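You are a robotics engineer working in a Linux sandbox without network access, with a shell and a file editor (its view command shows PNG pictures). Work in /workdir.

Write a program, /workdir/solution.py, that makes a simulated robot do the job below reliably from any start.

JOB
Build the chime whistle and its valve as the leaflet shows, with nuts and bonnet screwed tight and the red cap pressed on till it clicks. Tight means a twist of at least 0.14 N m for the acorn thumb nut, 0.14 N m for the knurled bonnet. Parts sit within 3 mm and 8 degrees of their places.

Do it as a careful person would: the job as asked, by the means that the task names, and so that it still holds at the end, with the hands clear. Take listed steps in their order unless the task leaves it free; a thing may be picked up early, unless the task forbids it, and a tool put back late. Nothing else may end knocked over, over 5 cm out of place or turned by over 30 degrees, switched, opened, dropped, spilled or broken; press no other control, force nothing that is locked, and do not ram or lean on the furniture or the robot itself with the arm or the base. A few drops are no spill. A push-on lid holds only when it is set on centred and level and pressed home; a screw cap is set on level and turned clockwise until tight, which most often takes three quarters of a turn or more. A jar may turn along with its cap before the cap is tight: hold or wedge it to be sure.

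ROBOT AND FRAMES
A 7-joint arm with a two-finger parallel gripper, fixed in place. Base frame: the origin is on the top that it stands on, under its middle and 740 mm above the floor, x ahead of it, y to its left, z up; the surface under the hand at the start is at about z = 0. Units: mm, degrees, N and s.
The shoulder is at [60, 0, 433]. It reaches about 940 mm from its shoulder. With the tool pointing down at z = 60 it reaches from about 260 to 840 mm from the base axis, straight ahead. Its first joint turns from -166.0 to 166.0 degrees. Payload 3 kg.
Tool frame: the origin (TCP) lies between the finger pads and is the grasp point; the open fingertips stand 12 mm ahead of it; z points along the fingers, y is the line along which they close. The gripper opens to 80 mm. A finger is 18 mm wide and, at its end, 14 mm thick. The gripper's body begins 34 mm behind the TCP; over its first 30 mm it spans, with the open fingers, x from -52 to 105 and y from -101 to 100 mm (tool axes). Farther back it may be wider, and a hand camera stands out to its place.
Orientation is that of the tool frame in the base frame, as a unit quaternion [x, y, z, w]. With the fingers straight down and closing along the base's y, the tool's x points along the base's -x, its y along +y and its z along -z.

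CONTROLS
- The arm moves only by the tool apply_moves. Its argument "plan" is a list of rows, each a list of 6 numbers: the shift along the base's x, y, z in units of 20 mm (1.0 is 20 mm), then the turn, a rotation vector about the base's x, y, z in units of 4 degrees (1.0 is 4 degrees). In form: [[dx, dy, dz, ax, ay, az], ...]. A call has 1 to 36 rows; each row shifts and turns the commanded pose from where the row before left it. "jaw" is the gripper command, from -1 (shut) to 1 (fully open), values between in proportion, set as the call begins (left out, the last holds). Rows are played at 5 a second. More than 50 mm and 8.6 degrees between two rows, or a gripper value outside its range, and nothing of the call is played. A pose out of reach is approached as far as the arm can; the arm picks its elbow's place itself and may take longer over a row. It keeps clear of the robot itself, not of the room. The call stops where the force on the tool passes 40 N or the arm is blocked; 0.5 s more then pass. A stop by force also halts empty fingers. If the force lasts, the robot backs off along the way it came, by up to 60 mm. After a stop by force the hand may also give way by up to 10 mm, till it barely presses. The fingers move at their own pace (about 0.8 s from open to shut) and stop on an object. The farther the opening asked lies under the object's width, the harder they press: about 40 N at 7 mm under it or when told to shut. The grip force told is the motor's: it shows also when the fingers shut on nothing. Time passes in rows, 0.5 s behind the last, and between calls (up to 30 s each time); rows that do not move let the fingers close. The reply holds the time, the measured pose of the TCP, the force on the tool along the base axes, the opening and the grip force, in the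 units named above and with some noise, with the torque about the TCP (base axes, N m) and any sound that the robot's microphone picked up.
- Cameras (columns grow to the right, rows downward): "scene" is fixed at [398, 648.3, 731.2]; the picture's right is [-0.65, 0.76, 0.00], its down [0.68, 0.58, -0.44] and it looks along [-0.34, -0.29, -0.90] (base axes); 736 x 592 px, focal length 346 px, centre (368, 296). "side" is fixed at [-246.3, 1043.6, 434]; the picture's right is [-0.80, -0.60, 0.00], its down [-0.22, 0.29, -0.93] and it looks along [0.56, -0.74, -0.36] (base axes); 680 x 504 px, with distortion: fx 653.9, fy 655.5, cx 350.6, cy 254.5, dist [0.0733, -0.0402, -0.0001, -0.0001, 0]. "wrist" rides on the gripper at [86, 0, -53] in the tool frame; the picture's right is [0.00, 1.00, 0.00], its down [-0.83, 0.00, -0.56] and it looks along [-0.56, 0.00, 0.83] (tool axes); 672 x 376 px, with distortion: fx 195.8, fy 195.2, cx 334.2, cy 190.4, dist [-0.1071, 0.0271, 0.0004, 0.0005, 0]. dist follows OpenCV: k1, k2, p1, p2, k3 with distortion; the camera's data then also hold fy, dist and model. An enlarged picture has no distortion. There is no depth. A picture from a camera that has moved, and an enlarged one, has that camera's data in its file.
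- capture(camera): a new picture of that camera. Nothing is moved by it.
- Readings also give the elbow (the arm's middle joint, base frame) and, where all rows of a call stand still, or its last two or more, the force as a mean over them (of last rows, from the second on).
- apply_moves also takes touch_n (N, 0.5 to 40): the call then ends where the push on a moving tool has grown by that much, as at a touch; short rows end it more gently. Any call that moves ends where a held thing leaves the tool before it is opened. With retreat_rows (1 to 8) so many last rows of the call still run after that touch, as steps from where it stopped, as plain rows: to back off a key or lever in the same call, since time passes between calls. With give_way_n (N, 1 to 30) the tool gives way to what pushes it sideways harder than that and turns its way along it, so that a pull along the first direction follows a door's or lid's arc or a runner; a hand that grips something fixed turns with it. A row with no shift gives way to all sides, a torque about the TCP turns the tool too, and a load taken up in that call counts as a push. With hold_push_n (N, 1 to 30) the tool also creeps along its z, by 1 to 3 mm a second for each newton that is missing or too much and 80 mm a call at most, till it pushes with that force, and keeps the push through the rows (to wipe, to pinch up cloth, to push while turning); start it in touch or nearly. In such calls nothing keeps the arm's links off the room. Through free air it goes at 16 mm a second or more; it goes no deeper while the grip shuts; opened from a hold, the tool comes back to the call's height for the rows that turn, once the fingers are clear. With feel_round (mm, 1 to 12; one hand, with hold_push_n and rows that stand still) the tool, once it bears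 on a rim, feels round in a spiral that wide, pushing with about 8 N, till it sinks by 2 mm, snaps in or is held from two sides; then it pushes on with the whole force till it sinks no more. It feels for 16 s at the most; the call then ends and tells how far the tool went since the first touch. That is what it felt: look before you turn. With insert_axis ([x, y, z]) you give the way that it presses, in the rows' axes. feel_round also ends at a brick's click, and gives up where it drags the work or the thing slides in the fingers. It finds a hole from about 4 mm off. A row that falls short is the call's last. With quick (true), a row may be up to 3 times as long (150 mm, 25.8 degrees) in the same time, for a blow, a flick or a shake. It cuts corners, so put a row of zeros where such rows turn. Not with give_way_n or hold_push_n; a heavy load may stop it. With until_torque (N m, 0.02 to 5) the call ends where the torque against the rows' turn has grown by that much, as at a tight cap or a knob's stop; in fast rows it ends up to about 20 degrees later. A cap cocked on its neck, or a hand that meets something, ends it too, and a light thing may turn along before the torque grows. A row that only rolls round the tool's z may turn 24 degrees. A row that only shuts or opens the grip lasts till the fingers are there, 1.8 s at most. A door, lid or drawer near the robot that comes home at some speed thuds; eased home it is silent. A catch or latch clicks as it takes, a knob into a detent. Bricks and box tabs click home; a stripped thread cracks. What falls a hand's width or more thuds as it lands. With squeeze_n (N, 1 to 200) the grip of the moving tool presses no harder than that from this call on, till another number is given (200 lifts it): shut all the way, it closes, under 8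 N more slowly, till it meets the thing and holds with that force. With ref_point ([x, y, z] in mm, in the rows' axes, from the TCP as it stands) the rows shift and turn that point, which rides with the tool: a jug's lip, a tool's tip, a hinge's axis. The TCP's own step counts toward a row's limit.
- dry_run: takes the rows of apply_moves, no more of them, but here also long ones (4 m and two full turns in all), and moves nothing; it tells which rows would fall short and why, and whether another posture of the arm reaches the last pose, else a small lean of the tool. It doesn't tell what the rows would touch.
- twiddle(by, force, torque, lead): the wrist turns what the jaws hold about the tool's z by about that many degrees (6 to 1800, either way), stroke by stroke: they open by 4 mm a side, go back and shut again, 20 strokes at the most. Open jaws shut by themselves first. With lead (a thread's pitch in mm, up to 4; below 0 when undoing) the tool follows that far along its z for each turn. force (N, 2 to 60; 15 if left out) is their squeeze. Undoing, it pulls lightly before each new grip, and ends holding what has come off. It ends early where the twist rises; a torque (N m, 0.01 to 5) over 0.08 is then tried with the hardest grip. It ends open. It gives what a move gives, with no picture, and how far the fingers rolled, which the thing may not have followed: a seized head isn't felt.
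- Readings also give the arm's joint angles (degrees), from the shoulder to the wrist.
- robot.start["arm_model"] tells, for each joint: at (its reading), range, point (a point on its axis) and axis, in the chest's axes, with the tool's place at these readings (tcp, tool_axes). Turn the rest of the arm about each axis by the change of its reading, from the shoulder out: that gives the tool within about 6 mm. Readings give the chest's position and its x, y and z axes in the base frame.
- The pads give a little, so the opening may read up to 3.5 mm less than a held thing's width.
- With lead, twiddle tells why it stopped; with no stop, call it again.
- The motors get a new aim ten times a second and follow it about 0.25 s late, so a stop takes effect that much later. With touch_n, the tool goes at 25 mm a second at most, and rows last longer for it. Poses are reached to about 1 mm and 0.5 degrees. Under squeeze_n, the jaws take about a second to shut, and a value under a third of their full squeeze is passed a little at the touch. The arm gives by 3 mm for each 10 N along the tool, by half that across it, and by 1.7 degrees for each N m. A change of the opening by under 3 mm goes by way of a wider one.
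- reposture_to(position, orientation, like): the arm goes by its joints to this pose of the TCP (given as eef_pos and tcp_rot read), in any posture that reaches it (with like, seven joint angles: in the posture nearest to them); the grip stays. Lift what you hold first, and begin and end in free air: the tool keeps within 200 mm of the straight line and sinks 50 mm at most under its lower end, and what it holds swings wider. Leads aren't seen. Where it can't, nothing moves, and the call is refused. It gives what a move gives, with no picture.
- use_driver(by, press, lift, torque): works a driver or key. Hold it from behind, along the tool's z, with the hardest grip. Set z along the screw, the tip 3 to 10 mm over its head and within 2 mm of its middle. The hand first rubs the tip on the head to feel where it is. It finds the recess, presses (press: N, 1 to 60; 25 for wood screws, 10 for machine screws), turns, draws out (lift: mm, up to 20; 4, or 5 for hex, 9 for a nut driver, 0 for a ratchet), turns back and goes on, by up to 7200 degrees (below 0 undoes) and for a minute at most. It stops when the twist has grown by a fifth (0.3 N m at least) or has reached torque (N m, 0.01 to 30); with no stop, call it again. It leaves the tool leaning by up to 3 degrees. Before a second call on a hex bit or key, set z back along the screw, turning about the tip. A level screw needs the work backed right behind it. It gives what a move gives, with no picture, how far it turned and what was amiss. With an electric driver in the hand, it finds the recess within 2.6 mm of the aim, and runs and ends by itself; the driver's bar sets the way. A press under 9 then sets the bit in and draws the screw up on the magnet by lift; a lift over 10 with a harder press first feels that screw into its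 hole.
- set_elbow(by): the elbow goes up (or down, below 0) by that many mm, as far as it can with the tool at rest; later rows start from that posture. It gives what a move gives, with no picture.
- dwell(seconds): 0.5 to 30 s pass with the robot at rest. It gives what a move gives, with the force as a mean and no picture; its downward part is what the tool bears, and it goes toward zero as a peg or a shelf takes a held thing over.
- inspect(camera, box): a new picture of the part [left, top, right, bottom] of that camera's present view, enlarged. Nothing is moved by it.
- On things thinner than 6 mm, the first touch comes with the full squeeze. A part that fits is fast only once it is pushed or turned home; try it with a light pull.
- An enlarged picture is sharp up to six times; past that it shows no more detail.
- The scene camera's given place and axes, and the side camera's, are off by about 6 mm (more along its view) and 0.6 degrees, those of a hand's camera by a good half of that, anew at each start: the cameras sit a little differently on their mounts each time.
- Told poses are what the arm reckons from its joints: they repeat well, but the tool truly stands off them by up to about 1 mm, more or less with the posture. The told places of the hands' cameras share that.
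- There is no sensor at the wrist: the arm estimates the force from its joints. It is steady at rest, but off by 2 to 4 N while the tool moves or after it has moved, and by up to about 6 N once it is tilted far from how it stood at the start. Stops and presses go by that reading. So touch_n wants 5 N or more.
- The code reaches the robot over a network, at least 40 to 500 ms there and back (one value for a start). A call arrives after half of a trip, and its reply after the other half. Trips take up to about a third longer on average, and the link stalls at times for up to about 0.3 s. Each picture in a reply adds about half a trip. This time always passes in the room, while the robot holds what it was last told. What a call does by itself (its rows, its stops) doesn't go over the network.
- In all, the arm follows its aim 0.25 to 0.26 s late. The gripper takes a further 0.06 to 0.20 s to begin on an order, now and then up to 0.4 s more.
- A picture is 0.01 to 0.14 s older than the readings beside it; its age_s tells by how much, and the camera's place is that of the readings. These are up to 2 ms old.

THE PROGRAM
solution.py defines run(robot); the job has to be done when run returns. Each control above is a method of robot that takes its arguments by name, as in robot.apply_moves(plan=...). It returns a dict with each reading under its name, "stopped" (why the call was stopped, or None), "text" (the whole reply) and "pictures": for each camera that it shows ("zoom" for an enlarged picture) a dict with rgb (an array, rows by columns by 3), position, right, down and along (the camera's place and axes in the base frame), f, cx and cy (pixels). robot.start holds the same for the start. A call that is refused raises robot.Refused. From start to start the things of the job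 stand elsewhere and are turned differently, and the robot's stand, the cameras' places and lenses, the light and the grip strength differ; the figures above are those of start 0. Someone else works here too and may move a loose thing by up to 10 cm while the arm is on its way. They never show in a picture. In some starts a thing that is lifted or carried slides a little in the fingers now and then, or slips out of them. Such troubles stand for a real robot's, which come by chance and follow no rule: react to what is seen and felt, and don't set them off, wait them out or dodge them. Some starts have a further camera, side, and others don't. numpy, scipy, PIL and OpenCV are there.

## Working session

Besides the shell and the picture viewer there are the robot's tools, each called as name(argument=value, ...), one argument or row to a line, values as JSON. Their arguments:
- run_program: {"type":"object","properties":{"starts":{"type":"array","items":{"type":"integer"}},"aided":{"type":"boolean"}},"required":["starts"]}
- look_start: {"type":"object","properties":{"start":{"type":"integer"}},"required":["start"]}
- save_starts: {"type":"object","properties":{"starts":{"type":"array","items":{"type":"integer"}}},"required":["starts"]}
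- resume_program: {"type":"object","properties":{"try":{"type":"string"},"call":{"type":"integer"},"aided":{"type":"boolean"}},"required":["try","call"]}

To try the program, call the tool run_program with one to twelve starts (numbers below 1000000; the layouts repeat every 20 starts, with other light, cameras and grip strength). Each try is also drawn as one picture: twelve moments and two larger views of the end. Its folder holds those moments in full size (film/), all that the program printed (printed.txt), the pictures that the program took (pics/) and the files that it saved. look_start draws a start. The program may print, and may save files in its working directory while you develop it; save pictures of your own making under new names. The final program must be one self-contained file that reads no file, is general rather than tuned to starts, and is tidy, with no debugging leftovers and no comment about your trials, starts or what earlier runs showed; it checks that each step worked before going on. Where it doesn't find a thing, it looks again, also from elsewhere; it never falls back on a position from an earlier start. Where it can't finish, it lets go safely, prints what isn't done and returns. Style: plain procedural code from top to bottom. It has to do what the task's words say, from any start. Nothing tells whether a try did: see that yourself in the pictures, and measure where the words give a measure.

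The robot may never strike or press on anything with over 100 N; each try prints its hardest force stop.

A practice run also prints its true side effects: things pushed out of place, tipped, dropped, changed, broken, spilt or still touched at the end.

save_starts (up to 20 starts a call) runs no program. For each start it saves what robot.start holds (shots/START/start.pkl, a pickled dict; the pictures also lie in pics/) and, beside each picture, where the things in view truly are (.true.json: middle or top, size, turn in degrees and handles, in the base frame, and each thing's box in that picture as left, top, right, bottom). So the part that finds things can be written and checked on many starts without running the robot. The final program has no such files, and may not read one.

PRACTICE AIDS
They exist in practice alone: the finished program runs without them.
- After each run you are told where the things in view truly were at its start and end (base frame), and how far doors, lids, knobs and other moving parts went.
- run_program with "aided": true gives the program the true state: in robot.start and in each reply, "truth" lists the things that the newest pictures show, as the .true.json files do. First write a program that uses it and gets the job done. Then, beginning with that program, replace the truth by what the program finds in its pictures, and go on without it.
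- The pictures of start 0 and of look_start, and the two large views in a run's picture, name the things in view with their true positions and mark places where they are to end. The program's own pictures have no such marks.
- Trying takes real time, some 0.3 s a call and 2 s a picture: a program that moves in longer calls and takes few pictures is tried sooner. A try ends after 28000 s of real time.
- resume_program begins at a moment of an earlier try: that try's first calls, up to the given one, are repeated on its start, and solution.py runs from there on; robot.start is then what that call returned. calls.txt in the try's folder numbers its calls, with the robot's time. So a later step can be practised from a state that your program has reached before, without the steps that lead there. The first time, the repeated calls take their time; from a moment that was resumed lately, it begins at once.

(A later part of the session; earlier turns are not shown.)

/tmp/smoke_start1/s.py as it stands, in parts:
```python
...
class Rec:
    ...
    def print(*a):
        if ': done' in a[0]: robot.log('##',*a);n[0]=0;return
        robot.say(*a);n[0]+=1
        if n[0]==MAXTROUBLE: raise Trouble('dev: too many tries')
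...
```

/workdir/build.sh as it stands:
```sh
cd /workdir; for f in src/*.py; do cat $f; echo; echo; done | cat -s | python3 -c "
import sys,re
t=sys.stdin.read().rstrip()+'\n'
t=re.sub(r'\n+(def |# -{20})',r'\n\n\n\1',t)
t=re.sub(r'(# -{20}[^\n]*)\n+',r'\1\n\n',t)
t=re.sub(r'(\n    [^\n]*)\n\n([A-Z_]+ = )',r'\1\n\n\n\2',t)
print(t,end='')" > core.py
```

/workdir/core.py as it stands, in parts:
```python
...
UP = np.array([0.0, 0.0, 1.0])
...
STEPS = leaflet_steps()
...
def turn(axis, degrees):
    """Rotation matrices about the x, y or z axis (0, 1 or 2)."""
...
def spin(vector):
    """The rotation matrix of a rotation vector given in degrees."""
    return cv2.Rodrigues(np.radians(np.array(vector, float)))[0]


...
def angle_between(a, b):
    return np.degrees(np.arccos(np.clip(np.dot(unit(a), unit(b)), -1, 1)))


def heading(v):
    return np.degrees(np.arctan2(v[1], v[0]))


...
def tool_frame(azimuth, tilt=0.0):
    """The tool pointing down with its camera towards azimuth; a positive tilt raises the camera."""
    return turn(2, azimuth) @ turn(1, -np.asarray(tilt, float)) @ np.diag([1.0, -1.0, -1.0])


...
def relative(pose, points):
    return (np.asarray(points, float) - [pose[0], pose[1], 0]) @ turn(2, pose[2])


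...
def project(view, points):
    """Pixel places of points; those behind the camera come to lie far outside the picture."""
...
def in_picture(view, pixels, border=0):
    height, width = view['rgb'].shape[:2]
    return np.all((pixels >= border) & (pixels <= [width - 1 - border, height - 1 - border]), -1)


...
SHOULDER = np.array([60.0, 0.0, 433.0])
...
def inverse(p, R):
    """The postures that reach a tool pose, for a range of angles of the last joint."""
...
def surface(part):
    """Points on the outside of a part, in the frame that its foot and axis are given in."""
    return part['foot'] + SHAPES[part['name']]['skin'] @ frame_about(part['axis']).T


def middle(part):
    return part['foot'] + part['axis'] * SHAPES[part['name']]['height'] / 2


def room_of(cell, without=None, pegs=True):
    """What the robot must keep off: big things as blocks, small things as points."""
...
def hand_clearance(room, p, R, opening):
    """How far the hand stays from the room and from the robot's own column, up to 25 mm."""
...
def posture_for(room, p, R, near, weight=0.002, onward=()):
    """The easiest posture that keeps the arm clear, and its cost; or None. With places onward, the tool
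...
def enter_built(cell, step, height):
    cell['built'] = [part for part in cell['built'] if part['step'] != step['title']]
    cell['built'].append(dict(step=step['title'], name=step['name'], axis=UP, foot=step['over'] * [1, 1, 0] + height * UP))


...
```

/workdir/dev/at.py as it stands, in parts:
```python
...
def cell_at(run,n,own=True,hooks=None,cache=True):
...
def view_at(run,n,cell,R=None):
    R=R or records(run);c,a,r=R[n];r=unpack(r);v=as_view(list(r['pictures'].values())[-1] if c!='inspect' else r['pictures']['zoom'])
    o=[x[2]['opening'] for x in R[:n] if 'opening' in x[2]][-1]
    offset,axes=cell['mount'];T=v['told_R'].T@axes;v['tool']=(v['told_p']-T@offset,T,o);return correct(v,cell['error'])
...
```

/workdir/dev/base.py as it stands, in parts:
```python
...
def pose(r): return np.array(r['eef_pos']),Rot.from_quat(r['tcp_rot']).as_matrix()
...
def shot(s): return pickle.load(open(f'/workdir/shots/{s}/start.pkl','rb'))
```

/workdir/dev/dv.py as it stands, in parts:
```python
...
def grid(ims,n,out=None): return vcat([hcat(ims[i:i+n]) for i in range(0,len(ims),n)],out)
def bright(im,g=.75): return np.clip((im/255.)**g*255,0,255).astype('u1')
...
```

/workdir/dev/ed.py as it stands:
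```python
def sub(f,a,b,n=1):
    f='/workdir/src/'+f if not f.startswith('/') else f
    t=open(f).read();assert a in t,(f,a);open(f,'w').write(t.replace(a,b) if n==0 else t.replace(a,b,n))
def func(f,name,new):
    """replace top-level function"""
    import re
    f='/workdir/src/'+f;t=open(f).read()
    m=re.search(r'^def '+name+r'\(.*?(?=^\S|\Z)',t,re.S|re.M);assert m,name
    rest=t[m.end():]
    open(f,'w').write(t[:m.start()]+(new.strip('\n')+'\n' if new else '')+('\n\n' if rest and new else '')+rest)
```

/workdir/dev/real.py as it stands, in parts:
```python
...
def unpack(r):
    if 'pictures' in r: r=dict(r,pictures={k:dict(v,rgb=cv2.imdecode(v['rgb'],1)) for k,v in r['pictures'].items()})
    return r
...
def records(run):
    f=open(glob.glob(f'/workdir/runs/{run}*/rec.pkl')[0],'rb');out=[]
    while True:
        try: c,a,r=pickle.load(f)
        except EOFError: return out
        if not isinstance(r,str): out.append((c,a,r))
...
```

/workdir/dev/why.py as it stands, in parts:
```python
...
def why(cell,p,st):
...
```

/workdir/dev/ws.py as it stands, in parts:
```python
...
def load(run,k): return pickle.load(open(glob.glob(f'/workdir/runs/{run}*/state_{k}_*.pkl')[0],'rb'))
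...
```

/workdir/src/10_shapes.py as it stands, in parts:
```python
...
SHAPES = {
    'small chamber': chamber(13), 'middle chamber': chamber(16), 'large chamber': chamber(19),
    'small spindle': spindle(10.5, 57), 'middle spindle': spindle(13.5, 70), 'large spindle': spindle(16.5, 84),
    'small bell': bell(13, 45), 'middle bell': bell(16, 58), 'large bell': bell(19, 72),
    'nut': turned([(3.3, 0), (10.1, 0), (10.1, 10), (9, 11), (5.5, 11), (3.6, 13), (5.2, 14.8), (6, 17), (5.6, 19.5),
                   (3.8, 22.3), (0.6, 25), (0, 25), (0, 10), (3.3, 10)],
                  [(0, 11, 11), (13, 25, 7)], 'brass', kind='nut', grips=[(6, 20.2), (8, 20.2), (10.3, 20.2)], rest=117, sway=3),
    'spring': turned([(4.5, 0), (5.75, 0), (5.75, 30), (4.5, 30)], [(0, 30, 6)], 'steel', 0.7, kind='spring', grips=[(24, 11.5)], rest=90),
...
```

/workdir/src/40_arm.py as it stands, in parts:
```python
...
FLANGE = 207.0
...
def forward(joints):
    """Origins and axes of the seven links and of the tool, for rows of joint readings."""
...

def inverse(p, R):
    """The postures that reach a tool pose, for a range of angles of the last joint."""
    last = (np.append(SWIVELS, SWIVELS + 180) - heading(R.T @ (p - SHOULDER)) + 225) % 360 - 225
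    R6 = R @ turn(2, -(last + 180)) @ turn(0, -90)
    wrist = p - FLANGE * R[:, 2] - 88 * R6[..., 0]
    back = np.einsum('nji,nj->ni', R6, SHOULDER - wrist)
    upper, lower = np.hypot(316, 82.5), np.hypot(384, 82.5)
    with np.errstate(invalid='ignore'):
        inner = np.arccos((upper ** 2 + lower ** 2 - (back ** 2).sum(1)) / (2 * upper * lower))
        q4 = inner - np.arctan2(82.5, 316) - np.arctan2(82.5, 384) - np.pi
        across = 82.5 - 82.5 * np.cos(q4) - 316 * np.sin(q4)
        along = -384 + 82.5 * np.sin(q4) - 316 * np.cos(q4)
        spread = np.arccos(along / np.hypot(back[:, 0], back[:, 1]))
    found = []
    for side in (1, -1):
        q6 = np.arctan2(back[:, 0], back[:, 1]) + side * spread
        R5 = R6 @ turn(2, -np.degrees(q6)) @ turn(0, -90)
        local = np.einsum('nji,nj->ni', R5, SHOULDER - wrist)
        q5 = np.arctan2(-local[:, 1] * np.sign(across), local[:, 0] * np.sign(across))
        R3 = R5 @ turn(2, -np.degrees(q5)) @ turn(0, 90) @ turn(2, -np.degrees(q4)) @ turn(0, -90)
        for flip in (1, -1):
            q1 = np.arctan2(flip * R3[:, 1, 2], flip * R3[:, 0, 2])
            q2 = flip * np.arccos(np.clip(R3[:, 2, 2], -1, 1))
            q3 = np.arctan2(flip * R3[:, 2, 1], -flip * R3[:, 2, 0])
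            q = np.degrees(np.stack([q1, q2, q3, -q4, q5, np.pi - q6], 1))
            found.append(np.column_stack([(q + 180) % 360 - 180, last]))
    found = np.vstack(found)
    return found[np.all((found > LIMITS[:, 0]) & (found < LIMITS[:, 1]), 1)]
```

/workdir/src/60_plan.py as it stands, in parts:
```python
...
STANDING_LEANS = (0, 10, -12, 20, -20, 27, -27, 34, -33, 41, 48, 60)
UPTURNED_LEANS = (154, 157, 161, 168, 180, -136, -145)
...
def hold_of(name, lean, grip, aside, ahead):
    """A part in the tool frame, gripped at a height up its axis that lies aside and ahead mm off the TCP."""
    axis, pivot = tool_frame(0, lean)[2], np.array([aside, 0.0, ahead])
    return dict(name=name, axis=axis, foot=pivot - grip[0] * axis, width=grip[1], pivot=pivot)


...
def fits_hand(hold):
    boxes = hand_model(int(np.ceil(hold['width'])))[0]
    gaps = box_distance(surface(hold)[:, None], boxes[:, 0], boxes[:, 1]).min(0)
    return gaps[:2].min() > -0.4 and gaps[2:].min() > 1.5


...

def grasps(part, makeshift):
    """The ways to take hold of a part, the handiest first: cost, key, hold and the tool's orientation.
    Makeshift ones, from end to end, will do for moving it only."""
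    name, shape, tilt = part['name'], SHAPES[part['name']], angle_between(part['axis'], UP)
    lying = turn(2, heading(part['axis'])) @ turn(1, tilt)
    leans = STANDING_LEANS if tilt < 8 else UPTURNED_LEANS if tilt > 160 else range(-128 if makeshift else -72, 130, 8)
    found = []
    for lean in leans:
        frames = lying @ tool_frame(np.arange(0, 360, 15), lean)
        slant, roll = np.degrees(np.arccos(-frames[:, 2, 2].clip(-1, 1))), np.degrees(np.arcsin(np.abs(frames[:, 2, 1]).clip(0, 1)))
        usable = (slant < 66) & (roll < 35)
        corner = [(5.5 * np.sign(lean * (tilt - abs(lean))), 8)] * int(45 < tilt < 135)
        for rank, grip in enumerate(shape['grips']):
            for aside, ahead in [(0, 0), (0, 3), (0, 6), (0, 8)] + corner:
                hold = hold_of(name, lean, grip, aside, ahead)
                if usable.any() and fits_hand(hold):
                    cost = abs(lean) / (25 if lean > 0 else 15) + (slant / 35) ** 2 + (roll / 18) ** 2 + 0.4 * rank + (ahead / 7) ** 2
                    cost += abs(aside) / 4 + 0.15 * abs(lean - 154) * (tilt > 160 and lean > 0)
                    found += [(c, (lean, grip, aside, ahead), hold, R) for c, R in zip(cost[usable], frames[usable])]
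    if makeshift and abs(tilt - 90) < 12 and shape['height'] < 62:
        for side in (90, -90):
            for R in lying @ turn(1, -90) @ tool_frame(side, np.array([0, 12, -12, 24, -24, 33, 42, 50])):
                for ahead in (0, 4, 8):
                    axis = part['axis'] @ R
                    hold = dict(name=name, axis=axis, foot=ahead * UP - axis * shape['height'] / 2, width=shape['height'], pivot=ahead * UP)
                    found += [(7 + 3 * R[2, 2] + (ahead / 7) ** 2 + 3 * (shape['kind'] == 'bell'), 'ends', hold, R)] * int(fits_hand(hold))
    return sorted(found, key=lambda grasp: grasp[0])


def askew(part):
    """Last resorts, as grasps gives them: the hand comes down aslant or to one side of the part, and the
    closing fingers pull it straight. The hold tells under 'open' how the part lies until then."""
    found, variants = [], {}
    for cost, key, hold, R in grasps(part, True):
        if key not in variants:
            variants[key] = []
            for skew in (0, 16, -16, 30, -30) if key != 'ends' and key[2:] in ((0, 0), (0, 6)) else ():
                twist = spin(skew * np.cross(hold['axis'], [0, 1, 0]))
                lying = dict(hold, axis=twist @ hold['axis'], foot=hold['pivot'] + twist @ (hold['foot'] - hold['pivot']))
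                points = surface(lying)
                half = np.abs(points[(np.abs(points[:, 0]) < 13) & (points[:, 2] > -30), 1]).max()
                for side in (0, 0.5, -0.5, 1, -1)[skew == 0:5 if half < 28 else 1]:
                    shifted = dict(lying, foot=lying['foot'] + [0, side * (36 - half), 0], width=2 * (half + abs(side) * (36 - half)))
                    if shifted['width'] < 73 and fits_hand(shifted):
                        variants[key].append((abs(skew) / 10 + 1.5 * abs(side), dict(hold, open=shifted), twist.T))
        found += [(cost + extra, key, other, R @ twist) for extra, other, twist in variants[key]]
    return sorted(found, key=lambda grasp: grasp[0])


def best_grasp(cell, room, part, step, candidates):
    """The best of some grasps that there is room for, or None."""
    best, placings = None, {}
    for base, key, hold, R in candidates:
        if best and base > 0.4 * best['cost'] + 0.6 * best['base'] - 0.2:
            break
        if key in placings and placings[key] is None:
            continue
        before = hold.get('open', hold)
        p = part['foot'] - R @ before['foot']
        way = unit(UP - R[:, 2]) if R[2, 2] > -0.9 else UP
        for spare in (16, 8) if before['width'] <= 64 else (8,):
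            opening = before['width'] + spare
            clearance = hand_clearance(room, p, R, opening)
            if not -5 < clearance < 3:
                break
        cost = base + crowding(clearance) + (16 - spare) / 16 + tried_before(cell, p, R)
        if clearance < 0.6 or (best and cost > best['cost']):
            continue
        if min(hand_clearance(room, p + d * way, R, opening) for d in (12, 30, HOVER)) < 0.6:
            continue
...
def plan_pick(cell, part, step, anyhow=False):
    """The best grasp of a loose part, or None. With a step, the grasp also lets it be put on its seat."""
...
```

```bash
cd /workdir && dev/py - <<'E'
from at import *
from why import why
cell=pickle.load(open(sorted(glob.glob('runs/023_start113/state_0_*.pkl'))[0],'rb'))
cell['leaflet']=np.array([456,-400.5,0]);print(cell['boards'])
P=[p for p in cell['loose'] if np.hypot(*p['foot'][:2])>790]
for p in P:
    why(cell,p,None);print('alone');why(dict(cell,loose=[p]),p,None)
# reach versus tilt
room=room_of(dict(cell,loose=[]))
for r in (780,800,820,850,870):
    out=[]
    for side in (0,180,90):
        for tilt in range(0,60,3):
            R=turn(2,-62)@turn(1,-tilt)@tool_frame(side,0);p=np.append(SHOULDER[:2]+r*turn(2,-62)[:2,0],28)
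            Q=inverse(p,R)
            if len(Q): out.append((side,tilt,Q[:,3].max().round()));break
    print(r,out)
E
dev/py - <<'E'
from at import *
cell=cell_at('023_start113',53);R=records('023_start113')
x=np.array([470,-720,10]);best=[]
for n,(c,a,r) in enumerate(R[:54]):
    if c=='inspect':
        v=view_at('023_start113',n,cell,R);u=project(v,x)
        if in_picture(v,u,30): best.append((v['f'][0]/np.linalg.norm(v['p']-x),n,v))
best.sort(key=lambda b:-b[0]);print([b[:2] for b in best])
grid([bright(b[2]['rgb']) for b in (best[0],best[-1])],2,'/tmp/a.png')
E
```

```text
[array([ 320.41, -109.55,  167.98]), array([ 302.3 , -717.45,    8.59])]
bonnet [ 466.94 -725.51   13.  ] [0.99 0.12 0.  ] man [ 262.61 -400.06  340.87] [ 299.72 -240.49   13.  ] leaf [  10.94 -325.01   13.  ]
   {'all': (2028, ''), 'clear': (52, [-104, -112, -88, -96, 104, 112, 120, 128, 88, 96]), 'clearup': (52, [-104, -112, -88, -96, 104, 112, 120, 128, 88, 96])}
alone
bonnet [ 466.94 -725.51   13.  ] [0.99 0.12 0.  ] man [ 262.61 -400.06  340.87] [ 299.72 -240.49   13.  ] leaf [  10.94 -325.01   13.  ]
   {'all': (2028, ''), 'clear': (54, [-104, -112, -88, -96, 104, 112, 120, 128, 88, 96]), 'clearup': (54, [-104, -112, -88, -96, 104, 112, 120, 128, 88, 96])}
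nut [ 449.79 -754.65   10.  ] [-0.  0.  1.] man [ 262.61 -400.06  340.87] [ 293.07 -273.65   10.  ] leaf [  -6.21 -354.15   10.  ]
   {'all': (3456, ''), 'clear': (420, [-12, -20, -27, -33, 0, 10, 20, 27, 34, 41, 48]), 'clearup': (415, [-12, -20, -27, -33, 0, 10, 20, 27, 34, 41, 48])}
alone
nut [ 449.79 -754.65   10.  ] [-0.  0.  1.] man [ 262.61 -400.06  340.87] [ 293.07 -273.65   10.  ] leaf [  -6.21 -354.15   10.  ]
   {'all': (3456, ''), 'clear': (582, [-12, -20, -27, -33, 0, 10, 20, 27, 34, 41, 48]), 'clearup': (575, [-12, -20, -27, -33, 0, 10, 20, 27, 34, 41, 48]), 'reach': (5, [34, 41, 48]), 'hover': (4, [34, 41, 48]), 'raised': (4, [34, 41, 48])}
nut [ 466.26 -666.72   14.39] [ 0.87 -0.04 -0.49] man [ 262.61 -400.06  340.87] [ 279.81 -185.18   14.39] leaf [  10.26 -266.22   14.39]
   {'all': (1440, '')}
alone
nut [ 466.26 -666.72   14.39] [ 0.87 -0.04 -0.49] man [ 262.61 -400.06  340.87] [ 279.81 -185.18   14.39] leaf [  10.26 -266.22   14.39]
   {'all': (1440, '')}
780 [(0, 3, np.float64(44.0)), (180, 3, np.float64(44.0)), (90, 3, np.float64(44.0))]
800 [(0, 9, np.float64(41.0)), (180, 9, np.float64(41.0)), (90, 9, np.float64(41.0))]
820 [(0, 15, np.float64(32.0)), (180, 15, np.float64(32.0)), (90, 15, np.float64(32.0))]
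850 [(0, 36, np.float64(34.0)), (180, 36, np.float64(34.0)), (90, 36, np.float64(34.0))]
870 []
[(np.float64(4.32311195039751), 31), (np.float64(1.0316713245614082), 30), (np.float64(0.9012224933805537), 47)]
```

View /tmp/a.png

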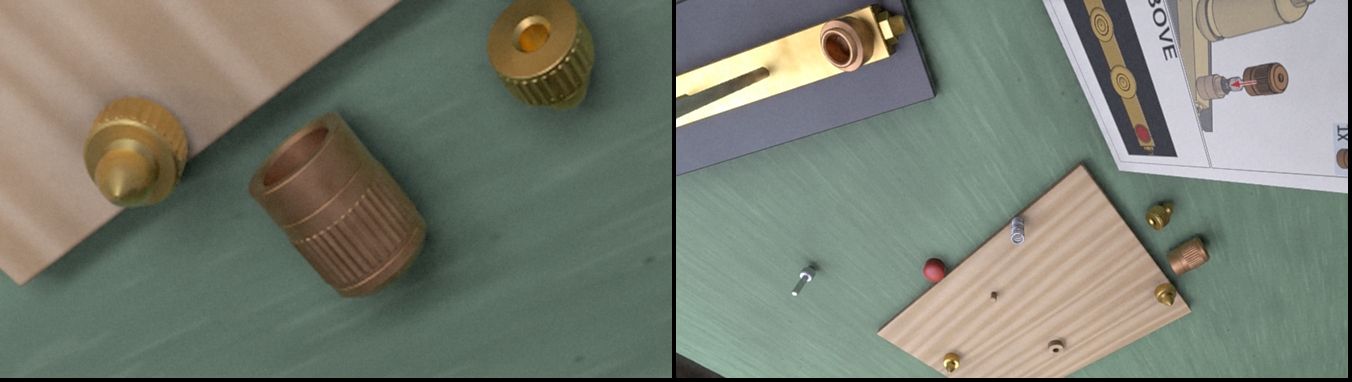

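```bash
cd /workdir && dev/py - <<'E'
from dv import *
for s in (0,3,7,13,18):
    st=shot(s);print(st['chest position'],st['arm_model']['joints'][0] if 'joints' in st['arm_model'] else list(st['arm_model'])[:5], np.abs(forward(np.array(st['joint angles']))[0][-1]-st['eef_pos']).round(1))
from at import *
for run in ('023_start113','024_start111','024_start102','025_start120'):
    R=records(run);E=np.array([forward(np.array(r['joint angles']))[0][-1]-r['eef_pos'] for c,a,r in R if 'eef_pos' in r]);print(run,R[0][2]['chest position'],E.mean(0),E.std(0),min(r['joint angles'][3] for c,a,r in R if 'eef_pos' in r))
E
dev/py - <<'E'
from ed import *
sub('10_shapes.py',"kind='nut', grips=[(6, 20.2), (8, 20.2), (10.3, 20.2)], rest=117, sway=3),","kind='nut', grips=[(6, 20.2), (8, 20.2), (10.3, 20.2)], rest=117, sway=3,\n                  top_grip=(18, 12)),")
func('60_plan.py','grasps','''
def grasps(part, makeshift):
    """The ways to take hold of a part, the handiest first: cost, key, hold and the tool's orientation.
    Makeshift ones, by its very top or from end to end, will do for moving it only."""
    name, shape, tilt = part['name'], SHAPES[part['name']], angle_between(part['axis'], UP)
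    lying = turn(2, heading(part['axis'] if 0.1 < tilt < 179.9 else part['foot'] - SHOULDER)) @ turn(1, tilt)
    leans = STANDING_LEANS if tilt < 8 else UPTURNED_LEANS if tilt > 160 else range(-128 if makeshift else -72, 130, 8)
    grips = shape['grips'] + [shape.get('top_grip', (shape['height'] - 4, shape['grips'][0][1]))] * int(makeshift and tilt < 8)
    found = []
    for lean in leans:
        frames = lying @ tool_frame(np.arange(0, 360, 15), lean)
        slant, roll = np.degrees(np.arccos(-frames[:, 2, 2].clip(-1, 1))), np.degrees(np.arcsin(np.abs(frames[:, 2, 1]).clip(0, 1)))
        usable = (slant < 66) & (roll < 35)
        corner = [(5.5 * np.sign(lean * (tilt - abs(lean))), 8)] * int(45 < tilt < 135)
        for rank, grip in enumerate(grips):
            for aside, ahead in [(0, 0), (0, 3), (0, 6), (0, 8)] + corner:
                hold = hold_of(name, lean, grip, aside, ahead)
                if usable.any() and fits_hand(hold):
                    cost = abs(lean) / (25 if lean > 0 else 15) + (slant / 35) ** 2 + (roll / 18) ** 2 + 0.4 * rank + (ahead / 7) ** 2
                    cost += abs(aside) / 4 + 0.15 * abs(lean - 154) * (tilt > 160 and lean > 0)
                    found += [(c, (lean, grip, aside, ahead), hold, R) for c, R in zip(cost[usable], frames[usable])]
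    if makeshift and abs(tilt - 90) < 12 and shape['height'] < 62:
        for side in (90, -90):
            for R in lying @ turn(1, -90) @ tool_frame(side, np.array([0, 12, -12, 24, -24, 33, -33, 42, 50])):
                for ahead in (0, 4, 8):
                    axis = part['axis'] @ R
                    hold = dict(name=name, axis=axis, foot=ahead * UP - axis * shape['height'] / 2, width=shape['height'], pivot=ahead * UP)
                    cost = 7 + 3 * R[2, 2] + (ahead / 7) ** 2 + 3 * (shape['kind'] == 'bell')
                    found += [(cost, (side, 'ends', 0, ahead), hold, R)] * int(fits_hand(hold))
    return sorted(found, key=lambda grasp: grasp[0])
''')
func('60_plan.py','askew','''
def askew(part):
    """Last resorts, as grasps gives them: the hand comes down aslant or to one side of the part, and the
    closing fingers pull it straight. The hold tells under 'open' how the part lies until then."""
    found, variants = [], {}
    for cost, key, hold, R in grasps(part, True):
        if key[1] == 'ends' or key not in variants:
            variants[key] = []
            about = UP @ R if key[1] == 'ends' else np.cross(hold['axis'], [0, 1, 0])
            for skew in (0, 14, -14, 27, -27) if key[2:] in ((0, 0), (0, 8)) else ():
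                twist = spin(skew * about)
                skewed = dict(hold, axis=twist @ hold['axis'], foot=hold['pivot'] + twist @ (hold['foot'] - hold['pivot']))
                points = surface(skewed)
                half = np.abs(points[(np.abs(points[:, 0]) < 13) & (points[:, 2] > -30), 1]).max()
                for side in (0, 0.5, -0.5, 1, -1)[skew == 0:5 if half < 28 else 1]:
                    shifted = dict(skewed, foot=skewed['foot'] + [0, side * (36 - half), 0], width=2 * (half + abs(side) * (36 - half)))
                    if shifted['width'] < 73 and fits_hand(shifted):
                        variants[key].append((abs(skew) / 10 + 1.5 * abs(side), dict(hold, open=shifted), twist.T))
        found += [(cost + extra, key, other, R @ twist) for extra, other, twist in variants[key]]
    return sorted(found, key=lambda grasp: grasp[0])
''')
sub('60_plan.py',"""        if key in placings and placings[key] is None:
            continue
        before = hold.get('open', hold)
        p = part['foot'] - R @ before['foot']
""","""        before = hold.get('open', hold)
        p = part['foot'] - R @ before['foot']
        if placings.get(key, True) is None or not within_reach(p, R):
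            continue
""")
sub('40_arm.py',"def inverse(p, R):",'''def within_reach(p, R):
    """Whether the arm is long enough for a tool pose."""
    x, y, z = (p - SHOULDER) @ R
    return np.hypot(np.hypot(x, y) - 88, z - FLANGE) < np.hypot(316, 82.5) + np.hypot(384, 82.5) - 0.5


def inverse(p, R):''')
E
sh build.sh; cat > /tmp/t13.py <<'E'
from at import *
cell=pickle.load(open(sorted(glob.glob('runs/023_start113/state_0_*.pkl'))[0],'rb'))
cell['leaflet']=np.array([456,-400.5,0])
for st in STEPS[:10]: enter_built(cell,st,st.get('tight',st['home']))
P=[p for p in cell['loose'] if np.hypot(*p['foot'][:2])>790];cell['loose']=P
for gone in ([],[1],[1,2]):
  c=dict(cell,loose=[p for k,p in enumerate(P) if k not in gone])
  for p in c['loose']:
        t=time.time();b=plan_pick(c,p,None,True);print(gone,p['name'],middle(p).round(),b and (b['key'],round(b['cost'],1),b['hold'].get('open',b['hold'])['axis'].round(2),round(b['opening']),b['posture'].round(),inverse(b['p'],b['R'])[:,3].max().round()),round(time.time()-t))
E
dev/py /tmp/t13.py
```

```text
[-0.1, -0.2, 433.1] ['at', 'range', 'point', 'axis', 'slides'] [0.4 0.2 0.4]
[-0.0, 0.1, 433.0] ['at', 'range', 'point', 'axis', 'slides'] [0.2 0.1 0.1]
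[0.1, 0.0, 432.9] ['at', 'range', 'point', 'axis', 'slides'] [0.2 0.  0.3]
[-0.0, 0.2, 432.9] ['at', 'range', 'point', 'axis', 'slides'] [0.3 0.3 0.6]
[-0.1, 0.1, 432.9] ['at', 'range', 'point', 'axis', 'slides'] [0.4 0.4 0.8]
023_start113 [-0.1, -0.1, 432.8] [-0.02  0.    0.  ] [0.35 0.35 0.29] 70.1
024_start111 [-0.0, 0.1, 432.9] [-0.02  0.01  0.  ] [0.34 0.33 0.24] 50.9
024_start102 [0.1, 0.1, 433.1] [-0.01  0.01  0.02] [0.35 0.34 0.27] 51.7
025_start120 [-0.0, 0.0, 433.2] [0.03 0.02 0.03] [0.34 0.37 0.36] 56.5
[] bonnet [ 483. -723.   13.] None 2
[] nut [ 450. -755.   23.] ((27, (18, 12), 0, 8), np.float64(9.2), array([ 0.45,  0.  , -0.89]), 80, array([ -59.,   71.,   -7.,   64.,   -3.,   19., -159.]), np.float64(39.0)) 2
[] nut [ 477. -667.    8.] ((-128, (6, 20.2), 0, 8), np.float64(14.4), array([-0.76, -0.24,  0.6 ]), 30, array([-59.,  70.,   1.,  61.,   6.,  42., -81.]), np.float64(50.0)) 2
[1] bonnet [ 483. -723.   13.] None 2
[1] nut [ 477. -667.    8.] ((-128, (6, 20.2), 0, 8), np.float64(14.4), array([-0.76, -0.24,  0.6 ]), 30, array([-59.,  70.,   1.,  61.,   6.,  42., -81.]), np.float64(50.0)) 2
[1, 2] bonnet [ 483. -723.   13.] None 2
```

```bash
cd /workdir && cat > /tmp/t13b.py <<'E'
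from at import *
import collections
cell=pickle.load(open(sorted(glob.glob('runs/023_start113/state_0_*.pkl'))[0],'rb'))
cell['leaflet']=np.array([456,-400.5,0])
for st in STEPS[:10]: enter_built(cell,st,st.get('tight',st['home']))
P=[p for p in cell['loose'] if np.hypot(*p['foot'][:2])>790];cell['loose']=P
def parts(room,p,R,o):
    (O,F,B),pts=room;out=[]
    for k in range(len(O)):
        c=hand_clearance(([O[k:k+1],F[k:k+1],B[k:k+1]],np.zeros((0,3))),p,R,o)
        if c<.6: out.append((k,round(c,1)))
    c=hand_clearance(([O[:1]-1000*UP,F[:1],B[:1]],pts),p,R,o)
    return out+[('pts',round(c,1))]*int(c<.6)
p=P[1];room=room_of(cell,p)
for cost,key,hold,R in grasps(p,True):
    q=p['foot']-R@hold['foot']
    if within_reach(q,R) and key[1][1]==12 and abs(key[0])<45: print(key,round(heading(R[:,0])),len(inverse(q,R)),parts(room,q,R,20))
print(relative(cell['boards'][1],P[0]['foot']))
E
dev/py /tmp/t13b.py | head -50
```

```text
[161.59 -32.55  13.  ]
```

```bash
cd /workdir && dev/py - <<'E'
from ed import *
sub('60_plan.py',"* int(45 < tilt < 135)","* int(45 < tilt < 135 or makeshift and lean != 0)")
sub('60_plan.py',"for ahead in (0, 4, 8):\n                    axis","for ahead in np.arange(0, shape['radius'] + 4, 4):\n                    axis")
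sub('60_plan.py',"cost = 7 + 3 * R[2, 2] + (ahead / 7) ** 2","cost = 7 + 3 * R[2, 2] + (ahead / 9) ** 2")
sub('60_plan.py',"if key[2:] in ((0, 0), (0, 8)) else ()","if key[3] not in (3, 4, 6) else ()")
E
sh build.sh; dev/py /tmp/t13.py
```

```text
[] bonnet [ 483. -723.   13.] None 3
[] nut [ 450. -755.   23.] ((34, (18, 12), np.float64(-5.5), 8), np.float64(9.2), array([ 0.56,  0.  , -0.83]), 28, array([ -63.,   71.,    0.,   67.,   -0.,    7., -180.]), np.float64(40.0)) 0
[] nut [ 477. -667.    8.] ((-128, (6, 20.2), 0, 8), np.float64(14.4), array([-0.76, -0.24,  0.6 ]), 30, array([-59.,  70.,   1.,  61.,   6.,  42., -81.]), np.float64(50.0)) 2
[1] bonnet [ 483. -723.   13.] None 3
[1] nut [ 477. -667.    8.] ((-128, (6, 20.2), 0, 8), np.float64(14.4), array([-0.76, -0.24,  0.6 ]), 30, array([-59.,  70.,   1.,  61.,   6.,  42., -81.]), np.float64(50.0)) 2
[1, 2] bonnet [ 483. -723.   13.] None 2
```

```bash
cd /workdir && sed -i '/^p=P\[1\]/,$d' /tmp/t13b.py && cat >> /tmp/t13b.py <<'E'
p=P[0];room=room_of(dict(cell,loose=[p]),p);n=0
for cost,key,hold,R in grasps(p,True)+askew(p):
    b=hold.get('open',hold);q=p['foot']-R@b['foot']
    if within_reach(q,R) and key[1]=='ends' and abs(b['foot'][1]+b['axis'][1]*16.5)<1: print(key,round(heading(R[:,0])),round(angle_between(R[:,2],-UP)),b['axis'].round(2),len(inverse(q,R)),parts(room,q,R,b['width']+8))
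E
dev/py /tmp/t13b.py | head -50
```

```text
(90, 'ends', 0, np.float64(0.0)) 97 33 [ 0.  1. -0.] 31 [(0, np.float64(-12.3)), (3, np.float64(-11.4)), (4, np.float64(-8.0)), (7, np.float64(-3.8)), ('pts', np.float64(-0.9))]
(-90, 'ends', 0, np.float64(0.0)) -83 33 [ 0. -1. -0.] 31 [(0, np.float64(-2.3)), (3, np.float64(-11.2)), (7, np.float64(-3.8)), ('pts', np.float64(-0.9))]
(90, 'ends', 0, np.float64(4.0)) 97 33 [ 0.  1. -0.] 59 [(0, np.float64(-9.0)), (3, np.float64(-11.3)), (4, np.float64(-11.4)), (7, np.float64(-4.4))]
(-90, 'ends', 0, np.float64(4.0)) -83 33 [ 0. -1. -0.] 59 [(3, np.float64(-10.8)), (7, np.float64(-4.4))]
(-90, 'ends', 0, np.float64(0.0)) -83 42 [ 0. -1.  0.] 62 [(0, np.float64(-2.3)), (3, np.float64(-9.5)), (7, np.float64(-4.0)), ('pts', np.float64(-3.6))]
(-90, 'ends', 0, np.float64(4.0)) -83 42 [ 0. -1.  0.] 79 [(3, np.float64(-11.3)), (7, np.float64(-3.7)), ('pts', np.float64(0.4))]
(-90, 'ends', 0, np.float64(0.0)) -83 50 [ 0. -1.  0.] 13 [(0, np.float64(-3.7)), (3, np.float64(-10.3)), (7, np.float64(-4.8)), ('pts', np.float64(-5.2))]
(-90, 'ends', 0, np.float64(4.0)) -83 50 [ 0. -1.  0.] 27 [(0, np.float64(-1.1)), (3, np.float64(-11.9)), (7, np.float64(-3.3)), ('pts', np.float64(-1.2))]
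(90, 'ends', 0, np.float64(8.0)) 97 33 [ 0.  1. -0.] 68 [(0, np.float64(-5.6)), (3, np.float64(-10.8)), (4, np.float64(-10.3)), (7, np.float64(-4.7))]
(-90, 'ends', 0, np.float64(8.0)) -83 33 [ 0. -1. -0.] 68 [(3, np.float64(-11.6)), (7, np.float64(-4.7))]
(-90, 'ends', 0, np.float64(8.0)) -83 42 [ 0. -1.  0.] 89 [(3, np.float64(-11.9)), (7, np.float64(-4.0))]
(-90, 'ends', 0, np.float64(8.0)) -83 50 [ 0. -1.  0.] 45 [(3, np.float64(-11.4)), (7, np.float64(-4.2))]
(90, 'ends', 0, np.float64(12.0)) 97 33 [ 0.  1. -0.] 73 [(0, np.float64(-2.3)), (3, np.float64(-9.5)), (4, np.float64(-6.9)), (7, np.float64(-1.9))]
(-90, 'ends', 0, np.float64(12.0)) -83 33 [ 0. -1. -0.] 73 [(3, np.float64(-10.5)), (7, np.float64(-1.9))]
(-90, 'ends', 0, np.float64(12.0)) -83 42 [ 0. -1.  0.] 97 [(3, np.float64(-10.1)), (7, np.float64(-3.1))]
(-90, 'ends', 0, np.float64(12.0)) -83 50 [ 0. -1.  0.] 89 [(3, np.float64(-9.8)), (7, np.float64(-3.9))]
(90, 'ends', 0, np.float64(16.0)) 97 24 [ 0.  1. -0.] 42 [(3, np.float64(-10.7))]
(-90, 'ends', 0, np.float64(16.0)) -83 24 [ 0. -1. -0.] 42 [(3, np.float64(-8.5))]
(90, 'ends', 0, np.float64(16.0)) 97 33 [ 0.  1. -0.] 79 [(3, np.float64(-11.4)), (4, np.float64(-3.6))]
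(-90, 'ends', 0, np.float64(16.0)) -83 33 [ 0. -1. -0.] 79 [(3, np.float64(-10.0))]
(-90, 'ends', 0, np.float64(16.0)) -83 42 [ 0. -1.  0.] 105 [(3, np.float64(-10.7)), (7, np.float64(-0.1))]
(-90, 'ends', 0, np.float64(16.0)) -83 50 [ 0. -1.  0.] 105 [(3, np.float64(-9.5)), (7, np.float64(-1.4))]
(90, 'ends', 0, np.float64(0.0)) 111 33 [-0.2   0.97  0.13] 44 [(0, np.float64(-12.3)), (3, np.float64(-3.9)), (4, np.float64(-0.6)), (7, np.float64(-4.1))]
(-90, 'ends', 0, np.float64(0.0)) -69 33 [ 0.2  -0.97  0.13] 44 [(0, np.float64(-2.3)), (3, np.float64(-9.3)), (7, np.float64(-3.8))]
(-90, 'ends', 0, np.float64(0.0)) -69 42 [ 0.18 -0.97  0.16] 51 [(0, np.float64(-2.3)), (3, np.float64(-11.2)), (7, np.float64(-4.1)), ('pts', np.float64(-0.4))]
(-90, 'ends', 0, np.float64(0.0)) -97 50 [-0.16 -0.97 -0.19] 0 [(0, np.float64(-3.7)), (3, np.float64(-11.8)), (7, np.float64(-4.8))]
(-90, 'ends', 0, np.float64(0.0)) -69 50 [ 0.16 -0.97  0.19] 0 [(0, np.float64(-3.7)), (3, np.float64(-11.2)), (7, np.float64(-4.8)), ('pts', np.float64(-6.6))]
(90, 'ends', 0, np.float64(8.0)) 111 33 [-0.2   0.97  0.13] 59 [(0, np.float64(-5.6)), (3, np.float64(-5.9)), (4, np.float64(-1.3)), (7, np.float64(-4.7))]
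(-90, 'ends', 0, np.float64(8.0)) -69 33 [ 0.2  -0.97  0.13] 59 [(3, np.float64(-11.0)), (7, np.float64(-4.7))]
(-90, 'ends', 0, np.float64(8.0)) -97 42 [-0.18 -0.97 -0.16] 56 [(3, np.float64(-11.7)), (7, np.float64(-4.0))]
(-90, 'ends', 0, np.float64(8.0)) -69 42 [ 0.18 -0.97  0.16] 66 [(3, np.float64(-12.0)), (7, np.float64(-4.0)), ('pts', np.float64(-0.4))]
(90, 'ends', 0, np.float64(0.0)) 124 33 [-0.38  0.89  0.25] 45 [(0, np.float64(-12.3)), (3, np.float64(-10.5)), (7, np.float64(-4.1))]
(-90, 'ends', 0, np.float64(0.0)) -56 33 [ 0.38 -0.89  0.25] 45 [(0, np.float64(-2.3)), (3, np.float64(-10.5)), (7, np.float64(-2.9))]
(-90, 'ends', 0, np.float64(8.0)) -97 50 [-0.16 -0.97 -0.19] 22 [(3, np.float64(-10.9)), (7, np.float64(-4.2))]
(-90, 'ends', 0, np.float64(8.0)) -69 50 [ 0.16 -0.97  0.19] 120 [(3, np.float64(-11.8)), (7, np.float64(-4.2)), ('pts', np.float64(-5.1))]
(90, 'ends', 0, np.float64(12.0)) 111 24 [-0.22  0.97  0.1 ] 46 [(3, np.float64(-10.3)), (7, np.float64(-0.7))]
(-90, 'ends', 0, np.float64(12.0)) -69 24 [ 0.22 -0.97  0.1 ] 46 [(3, np.float64(-10.3)), (7, np.float64(-0.7))]
(-90, 'ends', 0, np.float64(0.0)) -56 42 [ 0.34 -0.89  0.3 ] 44 [(0, np.float64(-2.3)), (3, np.float64(-9.0)), (7, np.float64(-4.1))]
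(90, 'ends', 0, np.float64(12.0)) 83 33 [ 0.2   0.97 -0.13] 56 [(0, np.float64(-2.3)), (3, np.float64(-11.3)), (4, np.float64(-7.0)), (7, np.float64(-2.0))]
(90, 'ends', 0, np.float64(12.0)) 111 33 [-0.2   0.97  0.13] 61 [(0, np.float64(-2.3)), (3, np.float64(-8.3)), (4, np.float64(-0.6)), (7, np.float64(-4.0))]
(-90, 'ends', 0, np.float64(12.0)) -97 33 [-0.2  -0.97 -0.13] 56 [(3, np.float64(-10.5)), (7, np.float64(-2.0))]
(-90, 'ends', 0, np.float64(12.0)) -69 33 [ 0.2  -0.97  0.13] 61 [(3, np.float64(-8.6)), (7, np.float64(-2.0))]
(-90, 'ends', 0, np.float64(0.0)) -56 50 [ 0.29 -0.89  0.35] 0 [(0, np.float64(-3.7)), (3, np.float64(-11.3)), (7, np.float64(-4.7)), ('pts', np.float64(-1.8))]
(-90, 'ends', 0, np.float64(12.0)) -97 42 [-0.18 -0.97 -0.16] 68 [(3, np.float64(-11.5)), (7, np.float64(-3.1))]
(-90, 'ends', 0, np.float64(12.0)) -69 42 [ 0.18 -0.97  0.16] 70 [(3, np.float64(-10.0)), (7, np.float64(-3.1))]
(90, 'ends', 0, np.float64(8.0)) 124 33 [-0.38  0.89  0.25] 58 [(0, np.float64(-5.6)), (3, np.float64(-8.0)), (7, np.float64(-4.7))]
(-90, 'ends', 0, np.float64(8.0)) -56 33 [ 0.38 -0.89  0.25] 52 [(3, np.float64(-8.1)), (7, np.float64(-4.7))]
(-90, 'ends', 0, np.float64(12.0)) -97 50 [-0.16 -0.97 -0.19] 32 [(3, np.float64(-10.2)), (7, np.float64(-3.9))]
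(-90, 'ends', 0, np.float64(12.0)) -69 50 [ 0.16 -0.97  0.19] 137 [(3, np.float64(-11.9)), (7, np.float64(-4.3)), ('pts', np.float64(-3.6))]
(-90, 'ends', 0, np.float64(8.0)) -56 42 [ 0.34 -0.89  0.3 ] 54 [(3, np.float64(-11.4)), (7, np.float64(-4.0))]Exception ignored on flushing sys.stdout:
BrokenPipeError: [Errno 32] Broken pipe
```

```bash
cd /workdir && sed -i '/^p=P\[0\]/,$d' /tmp/t13b.py && cat >> /tmp/t13b.py <<'E'
p=P[0];room=room_of(dict(cell,loose=[p]),p);c=middle(p);rng=np.random.default_rng(0)
for ahead in (6,12,18):
  ok=[]
  for tilt in range(15,66,5):
    for az in range(-100,-19,8):
      for roll in range(0,360,10):
        R=turn(2,az)@turn(1,-tilt)@tool_frame(roll,0);q=c-ahead*R[:,2]
        if within_reach(q,R) and hand_clearance(room,q,R,46)>.6 and posture_for(room,q,R,cell['joints']): ok.append((tilt,az,roll,round(heading(R[:,1])-7)%180,round(np.degrees(np.arcsin(R[2,1])))))
  print(ahead,len(ok),ok[::max(1,len(ok)//30)])
E
dev/py /tmp/t13b.py
```

```text
6 0 []
12 0 []
18 19 [(25, -76, 290, 119, -23), (25, -68, 280, 116, -25), (25, -60, 90, 113, 25), (25, -60, 270, 113, -25), (25, -60, 280, 124, -25), (25, -52, 80, 110, 25), (25, -52, 260, 110, -25), (25, -52, 270, 121, -25), (25, -44, 70, 107, 23), (25, -44, 250, 107, -23), (25, -44, 260, 118, -25), (25, -36, 60, 105, 21), (25, -36, 240, 105, -21), (25, -36, 250, 115, -23), (30, -20, 30, 90, 14), (30, -20, 40, 99, 19), (30, -20, 210, 90, -14), (30, -20, 220, 99, -19), (35, -20, 30, 88, 17)]
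```

```bash
cd /workdir; cat dev/tv.sh; grep -n '##' runs/025_start111/trace.txt; sh dev/tv.sh 025_start111 183 206
```

```text
# tv.sh run from to
awk -v a=$2 -v b=$3 '$1+0>=a&&$1+0<=b{f=1} $1+0>b{f=0} f' /workdir/runs/$1/trace.txt | grep -v "inspect\|capture" | sed 's/apply_m plan=//; s/squeeze_n/sq/; s/until_torque/ut/;s/  */ /g; s/tim=[0-9.]* //; s/wri=[^]]*] //; s/; the commanded pose.*//; s/, / /g' | cut -c1-${W:-200}
71:## small chamber: done
72:## middle chamber: done
73:## large chamber: done
74:## small spindle: done
75:## middle spindle: done
76:## large spindle: done
77:## small bell: done
78:## middle bell: done
79:## large bell: done
80:## nut on the small bell: done
81:## nut on the middle bell: done
82:## nut on the large bell: done
183:## spring: done
276:## plunger: the plunger is not on its seat
338:## plunger: the plunger cannot be taken
339:## plunger: the plunger cannot be taken
340:## plunger: the plunger cannot be taken
341:## Stopping: dev: too many tries. Not done: plunger, bonnet, red cap.
348:## end, real 510 cpu 97
183 3x[ 0. 0. -11. 0. 0. 0.] touch_n=12 -> eef=[289.4 -141.4 107.3] for=[1.3 1.1 2.0] ope=5.2 joi=[-47.4 16.6 5.5 165.3 -50.9 9.8 13.5]
 TEXT stops so far: 1 the hardest at 40 N | stopped in row 3: the force on the tool changed by as much as was asked
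184 3x[1.2 1.1 4. 0. 0. 0. ] -> eef=[291.9 -140.1 110.8] for=[0.0 1.0 0.6] ope=5.2 joi=[-48.2 15.7 7.1 165.6 -48.9 10.4 12.2]
 TEXT stops so far: 1 the hardest at 40 N
185 3x[ 0. 0. -11. 0. 0. 0.] touch_n=12 -> eef=[291.1 -140.2 107.5] for=[0.4 1.1 1.3] ope=5.2 joi=[-47.2 16.6 5.8 165.2 -50.5 9.9 13.5]
 TEXT stops so far: 1 the hardest at 40 N | stopped in row 3: the force on the tool changed by as much as was asked
186 3x[-0.9 -0.1 3.8 0. 0. 0. ] -> eef=[290.7 -140.7 111.2] for=[0.5 1.3 0.2] ope=5.2 joi=[-48.2 15.6 6.9 165.8 -49.0 10.3 12.0]
 TEXT stops so far: 1 the hardest at 40 N
187 3x[ 0. 0. -11. 0. 0. 0.] touch_n=12 -> eef=[289.9 -140.6 107.6] for=[-0.4 0.8 5.7] ope=5.2 joi=[-47.1 16.6 5.4 165.3 -50.7 9.7 13.5]
 TEXT stops so far: 1 the hardest at 40 N | stopped in row 3: the force on the tool changed by as much as was asked
188 3x[-0.9 0.1 3.7 0. 0. 0. ] -> eef=[290.1 -140.1 111.4] for=[-0.3 0.6 0.4] ope=5.2 joi=[-48.0 15.5 6.7 165.9 -49.1 10.2 12.2]
 TEXT stops so far: 1 the hardest at 40 N
189 3x[ 0. 0. -11. 0. 0. 0.] touch_n=12 -> eef=[289.2 -140.1 107.5] for=[-0.5 1.1 5.1] ope=5.2 joi=[-46.9 16.5 5.2 165.4 -50.9 9.6 13.7]
 TEXT stops so far: 1 the hardest at 40 N | stopped in row 3: the force on the tool changed by as much as was asked
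190 3x[0.5 0.2 3.8 0. 0. 0. ] -> eef=[290.2 -139.5 111.0] for=[0.1 0.7 0.7] ope=5.2 joi=[-47.8 15.6 6.5 165.9 -49.2 10.1 12.4]
 TEXT stops so far: 1 the hardest at 40 N
191 3x[ 0. 0. -11. 0. 0. 0.] touch_n=12 -> eef=[289.5 -139.2 107.6] for=[-0.3 1.1 1.4] ope=5.2 joi=[-46.7 16.5 5.3 165.4 -50.6 9.6 13.6]
 TEXT stops so far: 1 the hardest at 40 N | stopped in row 3: the force on the tool changed by as much as was asked
192 3x[-0.8 0.4 3.7 0. 0. 0. ] -> eef=[289.9 -139.3 110.5] for=[0.0 0.8 -0.5] ope=5.2 joi=[-47.5 15.7 6.2 165.8 -49.4 10.0 12.6]
 TEXT stops so far: 1 the hardest at 40 N
193 3x[ 0. 0. -11. 0. 0. 0.] touch_n=12 -> eef=[288.9 -139.3 107.6] for=[0.2 1.9 3.9] ope=5.2 joi=[-46.5 16.5 4.9 165.5 -50.9 9.5 13.7]
 TEXT stops so far: 1 the hardest at 40 N | stopped in row 3: the force on the tool changed by as much as was asked
194 3x[-0.9 0. 3.7 0. 0. 0. ] -> eef=[288.4 -140.0 111.4] for=[0.8 0.8 0.2] ope=5.2 joi=[-47.6 15.4 6.1 166.1 -49.3 10.0 12.2]
 TEXT stops so far: 1 the hardest at 40 N
195 3x[ 0. 0. -11. 0. 0. 0.] touch_n=12 -> eef=[288.4 -139.4 100.4] for=[-2.2 1.2 2.8] ope=5.2 joi=[-44.4 18.5 2.4 164.5 -53.8 8.5 16.3]
 TEXT stops so far: 1 the hardest at 40 N
196 2x[ 2. 0.4 -1.5 0. 0. 0. ] touch_n=12 -> eef=[288.7 -139.1 100.4] for=[0.1 1.7 3.2] ope=5.2 joi=[-44.6 18.5 2.9 164.4 -53.1 9.0 15.9]
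 TEXT stops so far: 1 the hardest at 40 N | stopped in row 2: the force on the tool changed by as much as was asked
197 1x[0. 0. 0. 0. 0. 0.] jaw=-0.65 -> eef=[288.7 -139.2 100.3] for=[0.7 0.8 1.8] ope=14.1 joi=[-44.6 18.5 2.8 164.4 -53.1 9.0 16.0]
 TEXT stops so far: 1 the hardest at 40 N
198 2x[ 0. 0. 20. 0. 0. 0.] -> eef=[288.4 -139.0 120.2] for=[-0.1 1.0 -0.2] ope=14.1 joi=[-49.8 12.8 9.7 167.3 -44.1 11.8 8.3]
 TEXT stops so far: 1 the hardest at 40 N
199 3x[ 0. 0. 22.8 0. 0. 0. ] -> eef=[288.4 -139.2 143.0] for=[0.8 -0.4 -0.1] ope=14.1 joi=[-55.1 5.9 18.4 170.3 -29.9 14.9 -2.5]
 TEXT stops so far: 1 the hardest at 40 N
201 repostu -> eef=[318.5 -141.9 215.9] for=[-0.2 0.7 -0.5] ope=14.1 joi=[-30.4 -4.7 5.9 160.2 -12.2 47.3 -193.4]
 TEXT stops so far: 1 the hardest at 40 N
203 repostu -> eef=[291.4 -166.9 215.3] for=[1.4 2.4 0.9] ope=14.1 joi=[-37.3 -8.3 -5.7 165.3 25.6 42.3 -153.3]
 TEXT stops so far: 1 the hardest at 40 N
## plunger: the plunger is not on its seat
205 1x[0. 0. 0. 0. 0. 0.] jaw=1.0 -> eef=[291.5 -166.9 215.4] for=[0.6 2.5 0.9] ope=79.9 joi=[-37.3 -8.4 -5.7 165.3 25.6 42.3 -153.3]
 TEXT stops so far: 1 the hardest at 40 N
206 repostu -> eef=[315.9 -155.4 266.5] for=[-0.8 0.1 -0.6] ope=79.9 joi=[-30.6 -20.7 -0.7 166.7 -0.6 44.0 -179.9]
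 TEXT stops so far: 1 the hardest at 40 N
```

```bash
cd /workdir && dev/py - <<'E'
from at import *
run='025_start111';R=records(run);ims=[]
for n in range(183,205):
    c,a,r=R[n]
    T=r.get('truth') or [];T=T['things'] if isinstance(T,dict) else T
    print(n,c,r.get('eef_pos'),[(t['name'][6:],t['centre'],t['tilt']) for t in T if 'valve' in t['name']])
    if c=='inspect': ims.append(txt(bright(unpack(r)['pictures']['zoom']['rgb']),n))
grid([rs(i,.66) for i in ims],3,'/tmp/a.png')
E
```

```text
183 apply_moves [289.4, -141.4, 107.3] [('spring', [294.0, -141.0, 59.0], 0), ('plunger', [287.0, -141.0, 96.0], 1)]
184 apply_moves [291.9, -140.1, 110.8] [('spring', [294.0, -141.0, 59.0], 0), ('plunger', [289.0, -140.0, 100.0], 1)]
185 apply_moves [291.1, -140.2, 107.5] [('spring', [294.0, -141.0, 59.0], 0), ('plunger', [289.0, -140.0, 96.0], 1)]
186 apply_moves [290.7, -140.7, 111.2] [('spring', [294.0, -141.0, 59.0], 0), ('plunger', [288.0, -140.0, 100.0], 1)]
187 apply_moves [289.9, -140.6, 107.6] [('spring', [294.0, -141.0, 59.0], 0), ('plunger', [288.0, -140.0, 96.0], 1)]
188 apply_moves [290.1, -140.1, 111.4] [('spring', [294.0, -141.0, 59.0], 0), ('plunger', [288.0, -140.0, 100.0], 1)]
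189 apply_moves [289.2, -140.1, 107.5] [('spring', [294.0, -141.0, 59.0], 0), ('plunger', [287.0, -140.0, 96.0], 1)]
190 apply_moves [290.2, -139.5, 111.0] [('spring', [294.0, -141.0, 59.0], 0), ('plunger', [288.0, -139.0, 100.0], 1)]
191 apply_moves [289.5, -139.2, 107.6] [('spring', [294.0, -141.0, 59.0], 0), ('plunger', [287.0, -139.0, 96.0], 1)]
192 apply_moves [289.9, -139.3, 110.5] [('spring', [294.0, -141.0, 59.0], 0), ('plunger', [287.0, -139.0, 99.0], 1)]
193 apply_moves [288.9, -139.3, 107.6] [('spring', [294.0, -141.0, 59.0], 0), ('plunger', [286.0, -139.0, 96.0], 1)]
194 apply_moves [288.4, -140.0, 111.4] [('spring', [294.0, -141.0, 59.0], 0), ('plunger', [286.0, -140.0, 100.0], 1)]
195 apply_moves [288.4, -139.4, 100.4] [('spring', [294.0, -141.0, 59.0], 4), ('plunger', [286.0, -139.0, 89.0], 1)]
196 apply_moves [288.7, -139.1, 100.4] [('spring', [294.0, -141.0, 59.0], 4), ('plunger', [286.0, -139.0, 89.0], 1)]
197 apply_moves [288.7, -139.2, 100.3] [('spring', [294.0, -141.0, 59.0], 0), ('plunger', [222.0, -89.0, 6.0], 97)]
198 apply_moves [288.4, -139.0, 120.2] [('spring', [294.0, -141.0, 59.0], 0), ('plunger', [288.0, -36.0, 6.0], 97)]
199 apply_moves [288.4, -139.2, 143.0] [('spring', [294.0, -141.0, 59.0], 0), ('plunger', [299.0, -46.0, 6.0], 97)]
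200 inspect None [('spring', [294.0, -141.0, 59.0], 0), ('plunger', [299.0, -46.0, 6.0], 97)]
201 reposture_to [318.5, -141.9, 215.9] [('spring', [294.0, -141.0, 59.0], 0), ('plunger', [299.0, -46.0, 6.0], 97)]
202 inspect None [('spring', [294.0, -141.0, 59.0], 0), ('plunger', [299.0, -46.0, 6.0], 97)]
203 reposture_to [291.4, -166.9, 215.3] [('spring', [294.0, -141.0, 59.0], 0), ('plunger', [299.0, -46.0, 6.0], 97)]
204 inspect None [('spring', [294.0, -141.0, 59.0], 0), ('plunger', [299.0, -46.0, 6.0], 97)]
```

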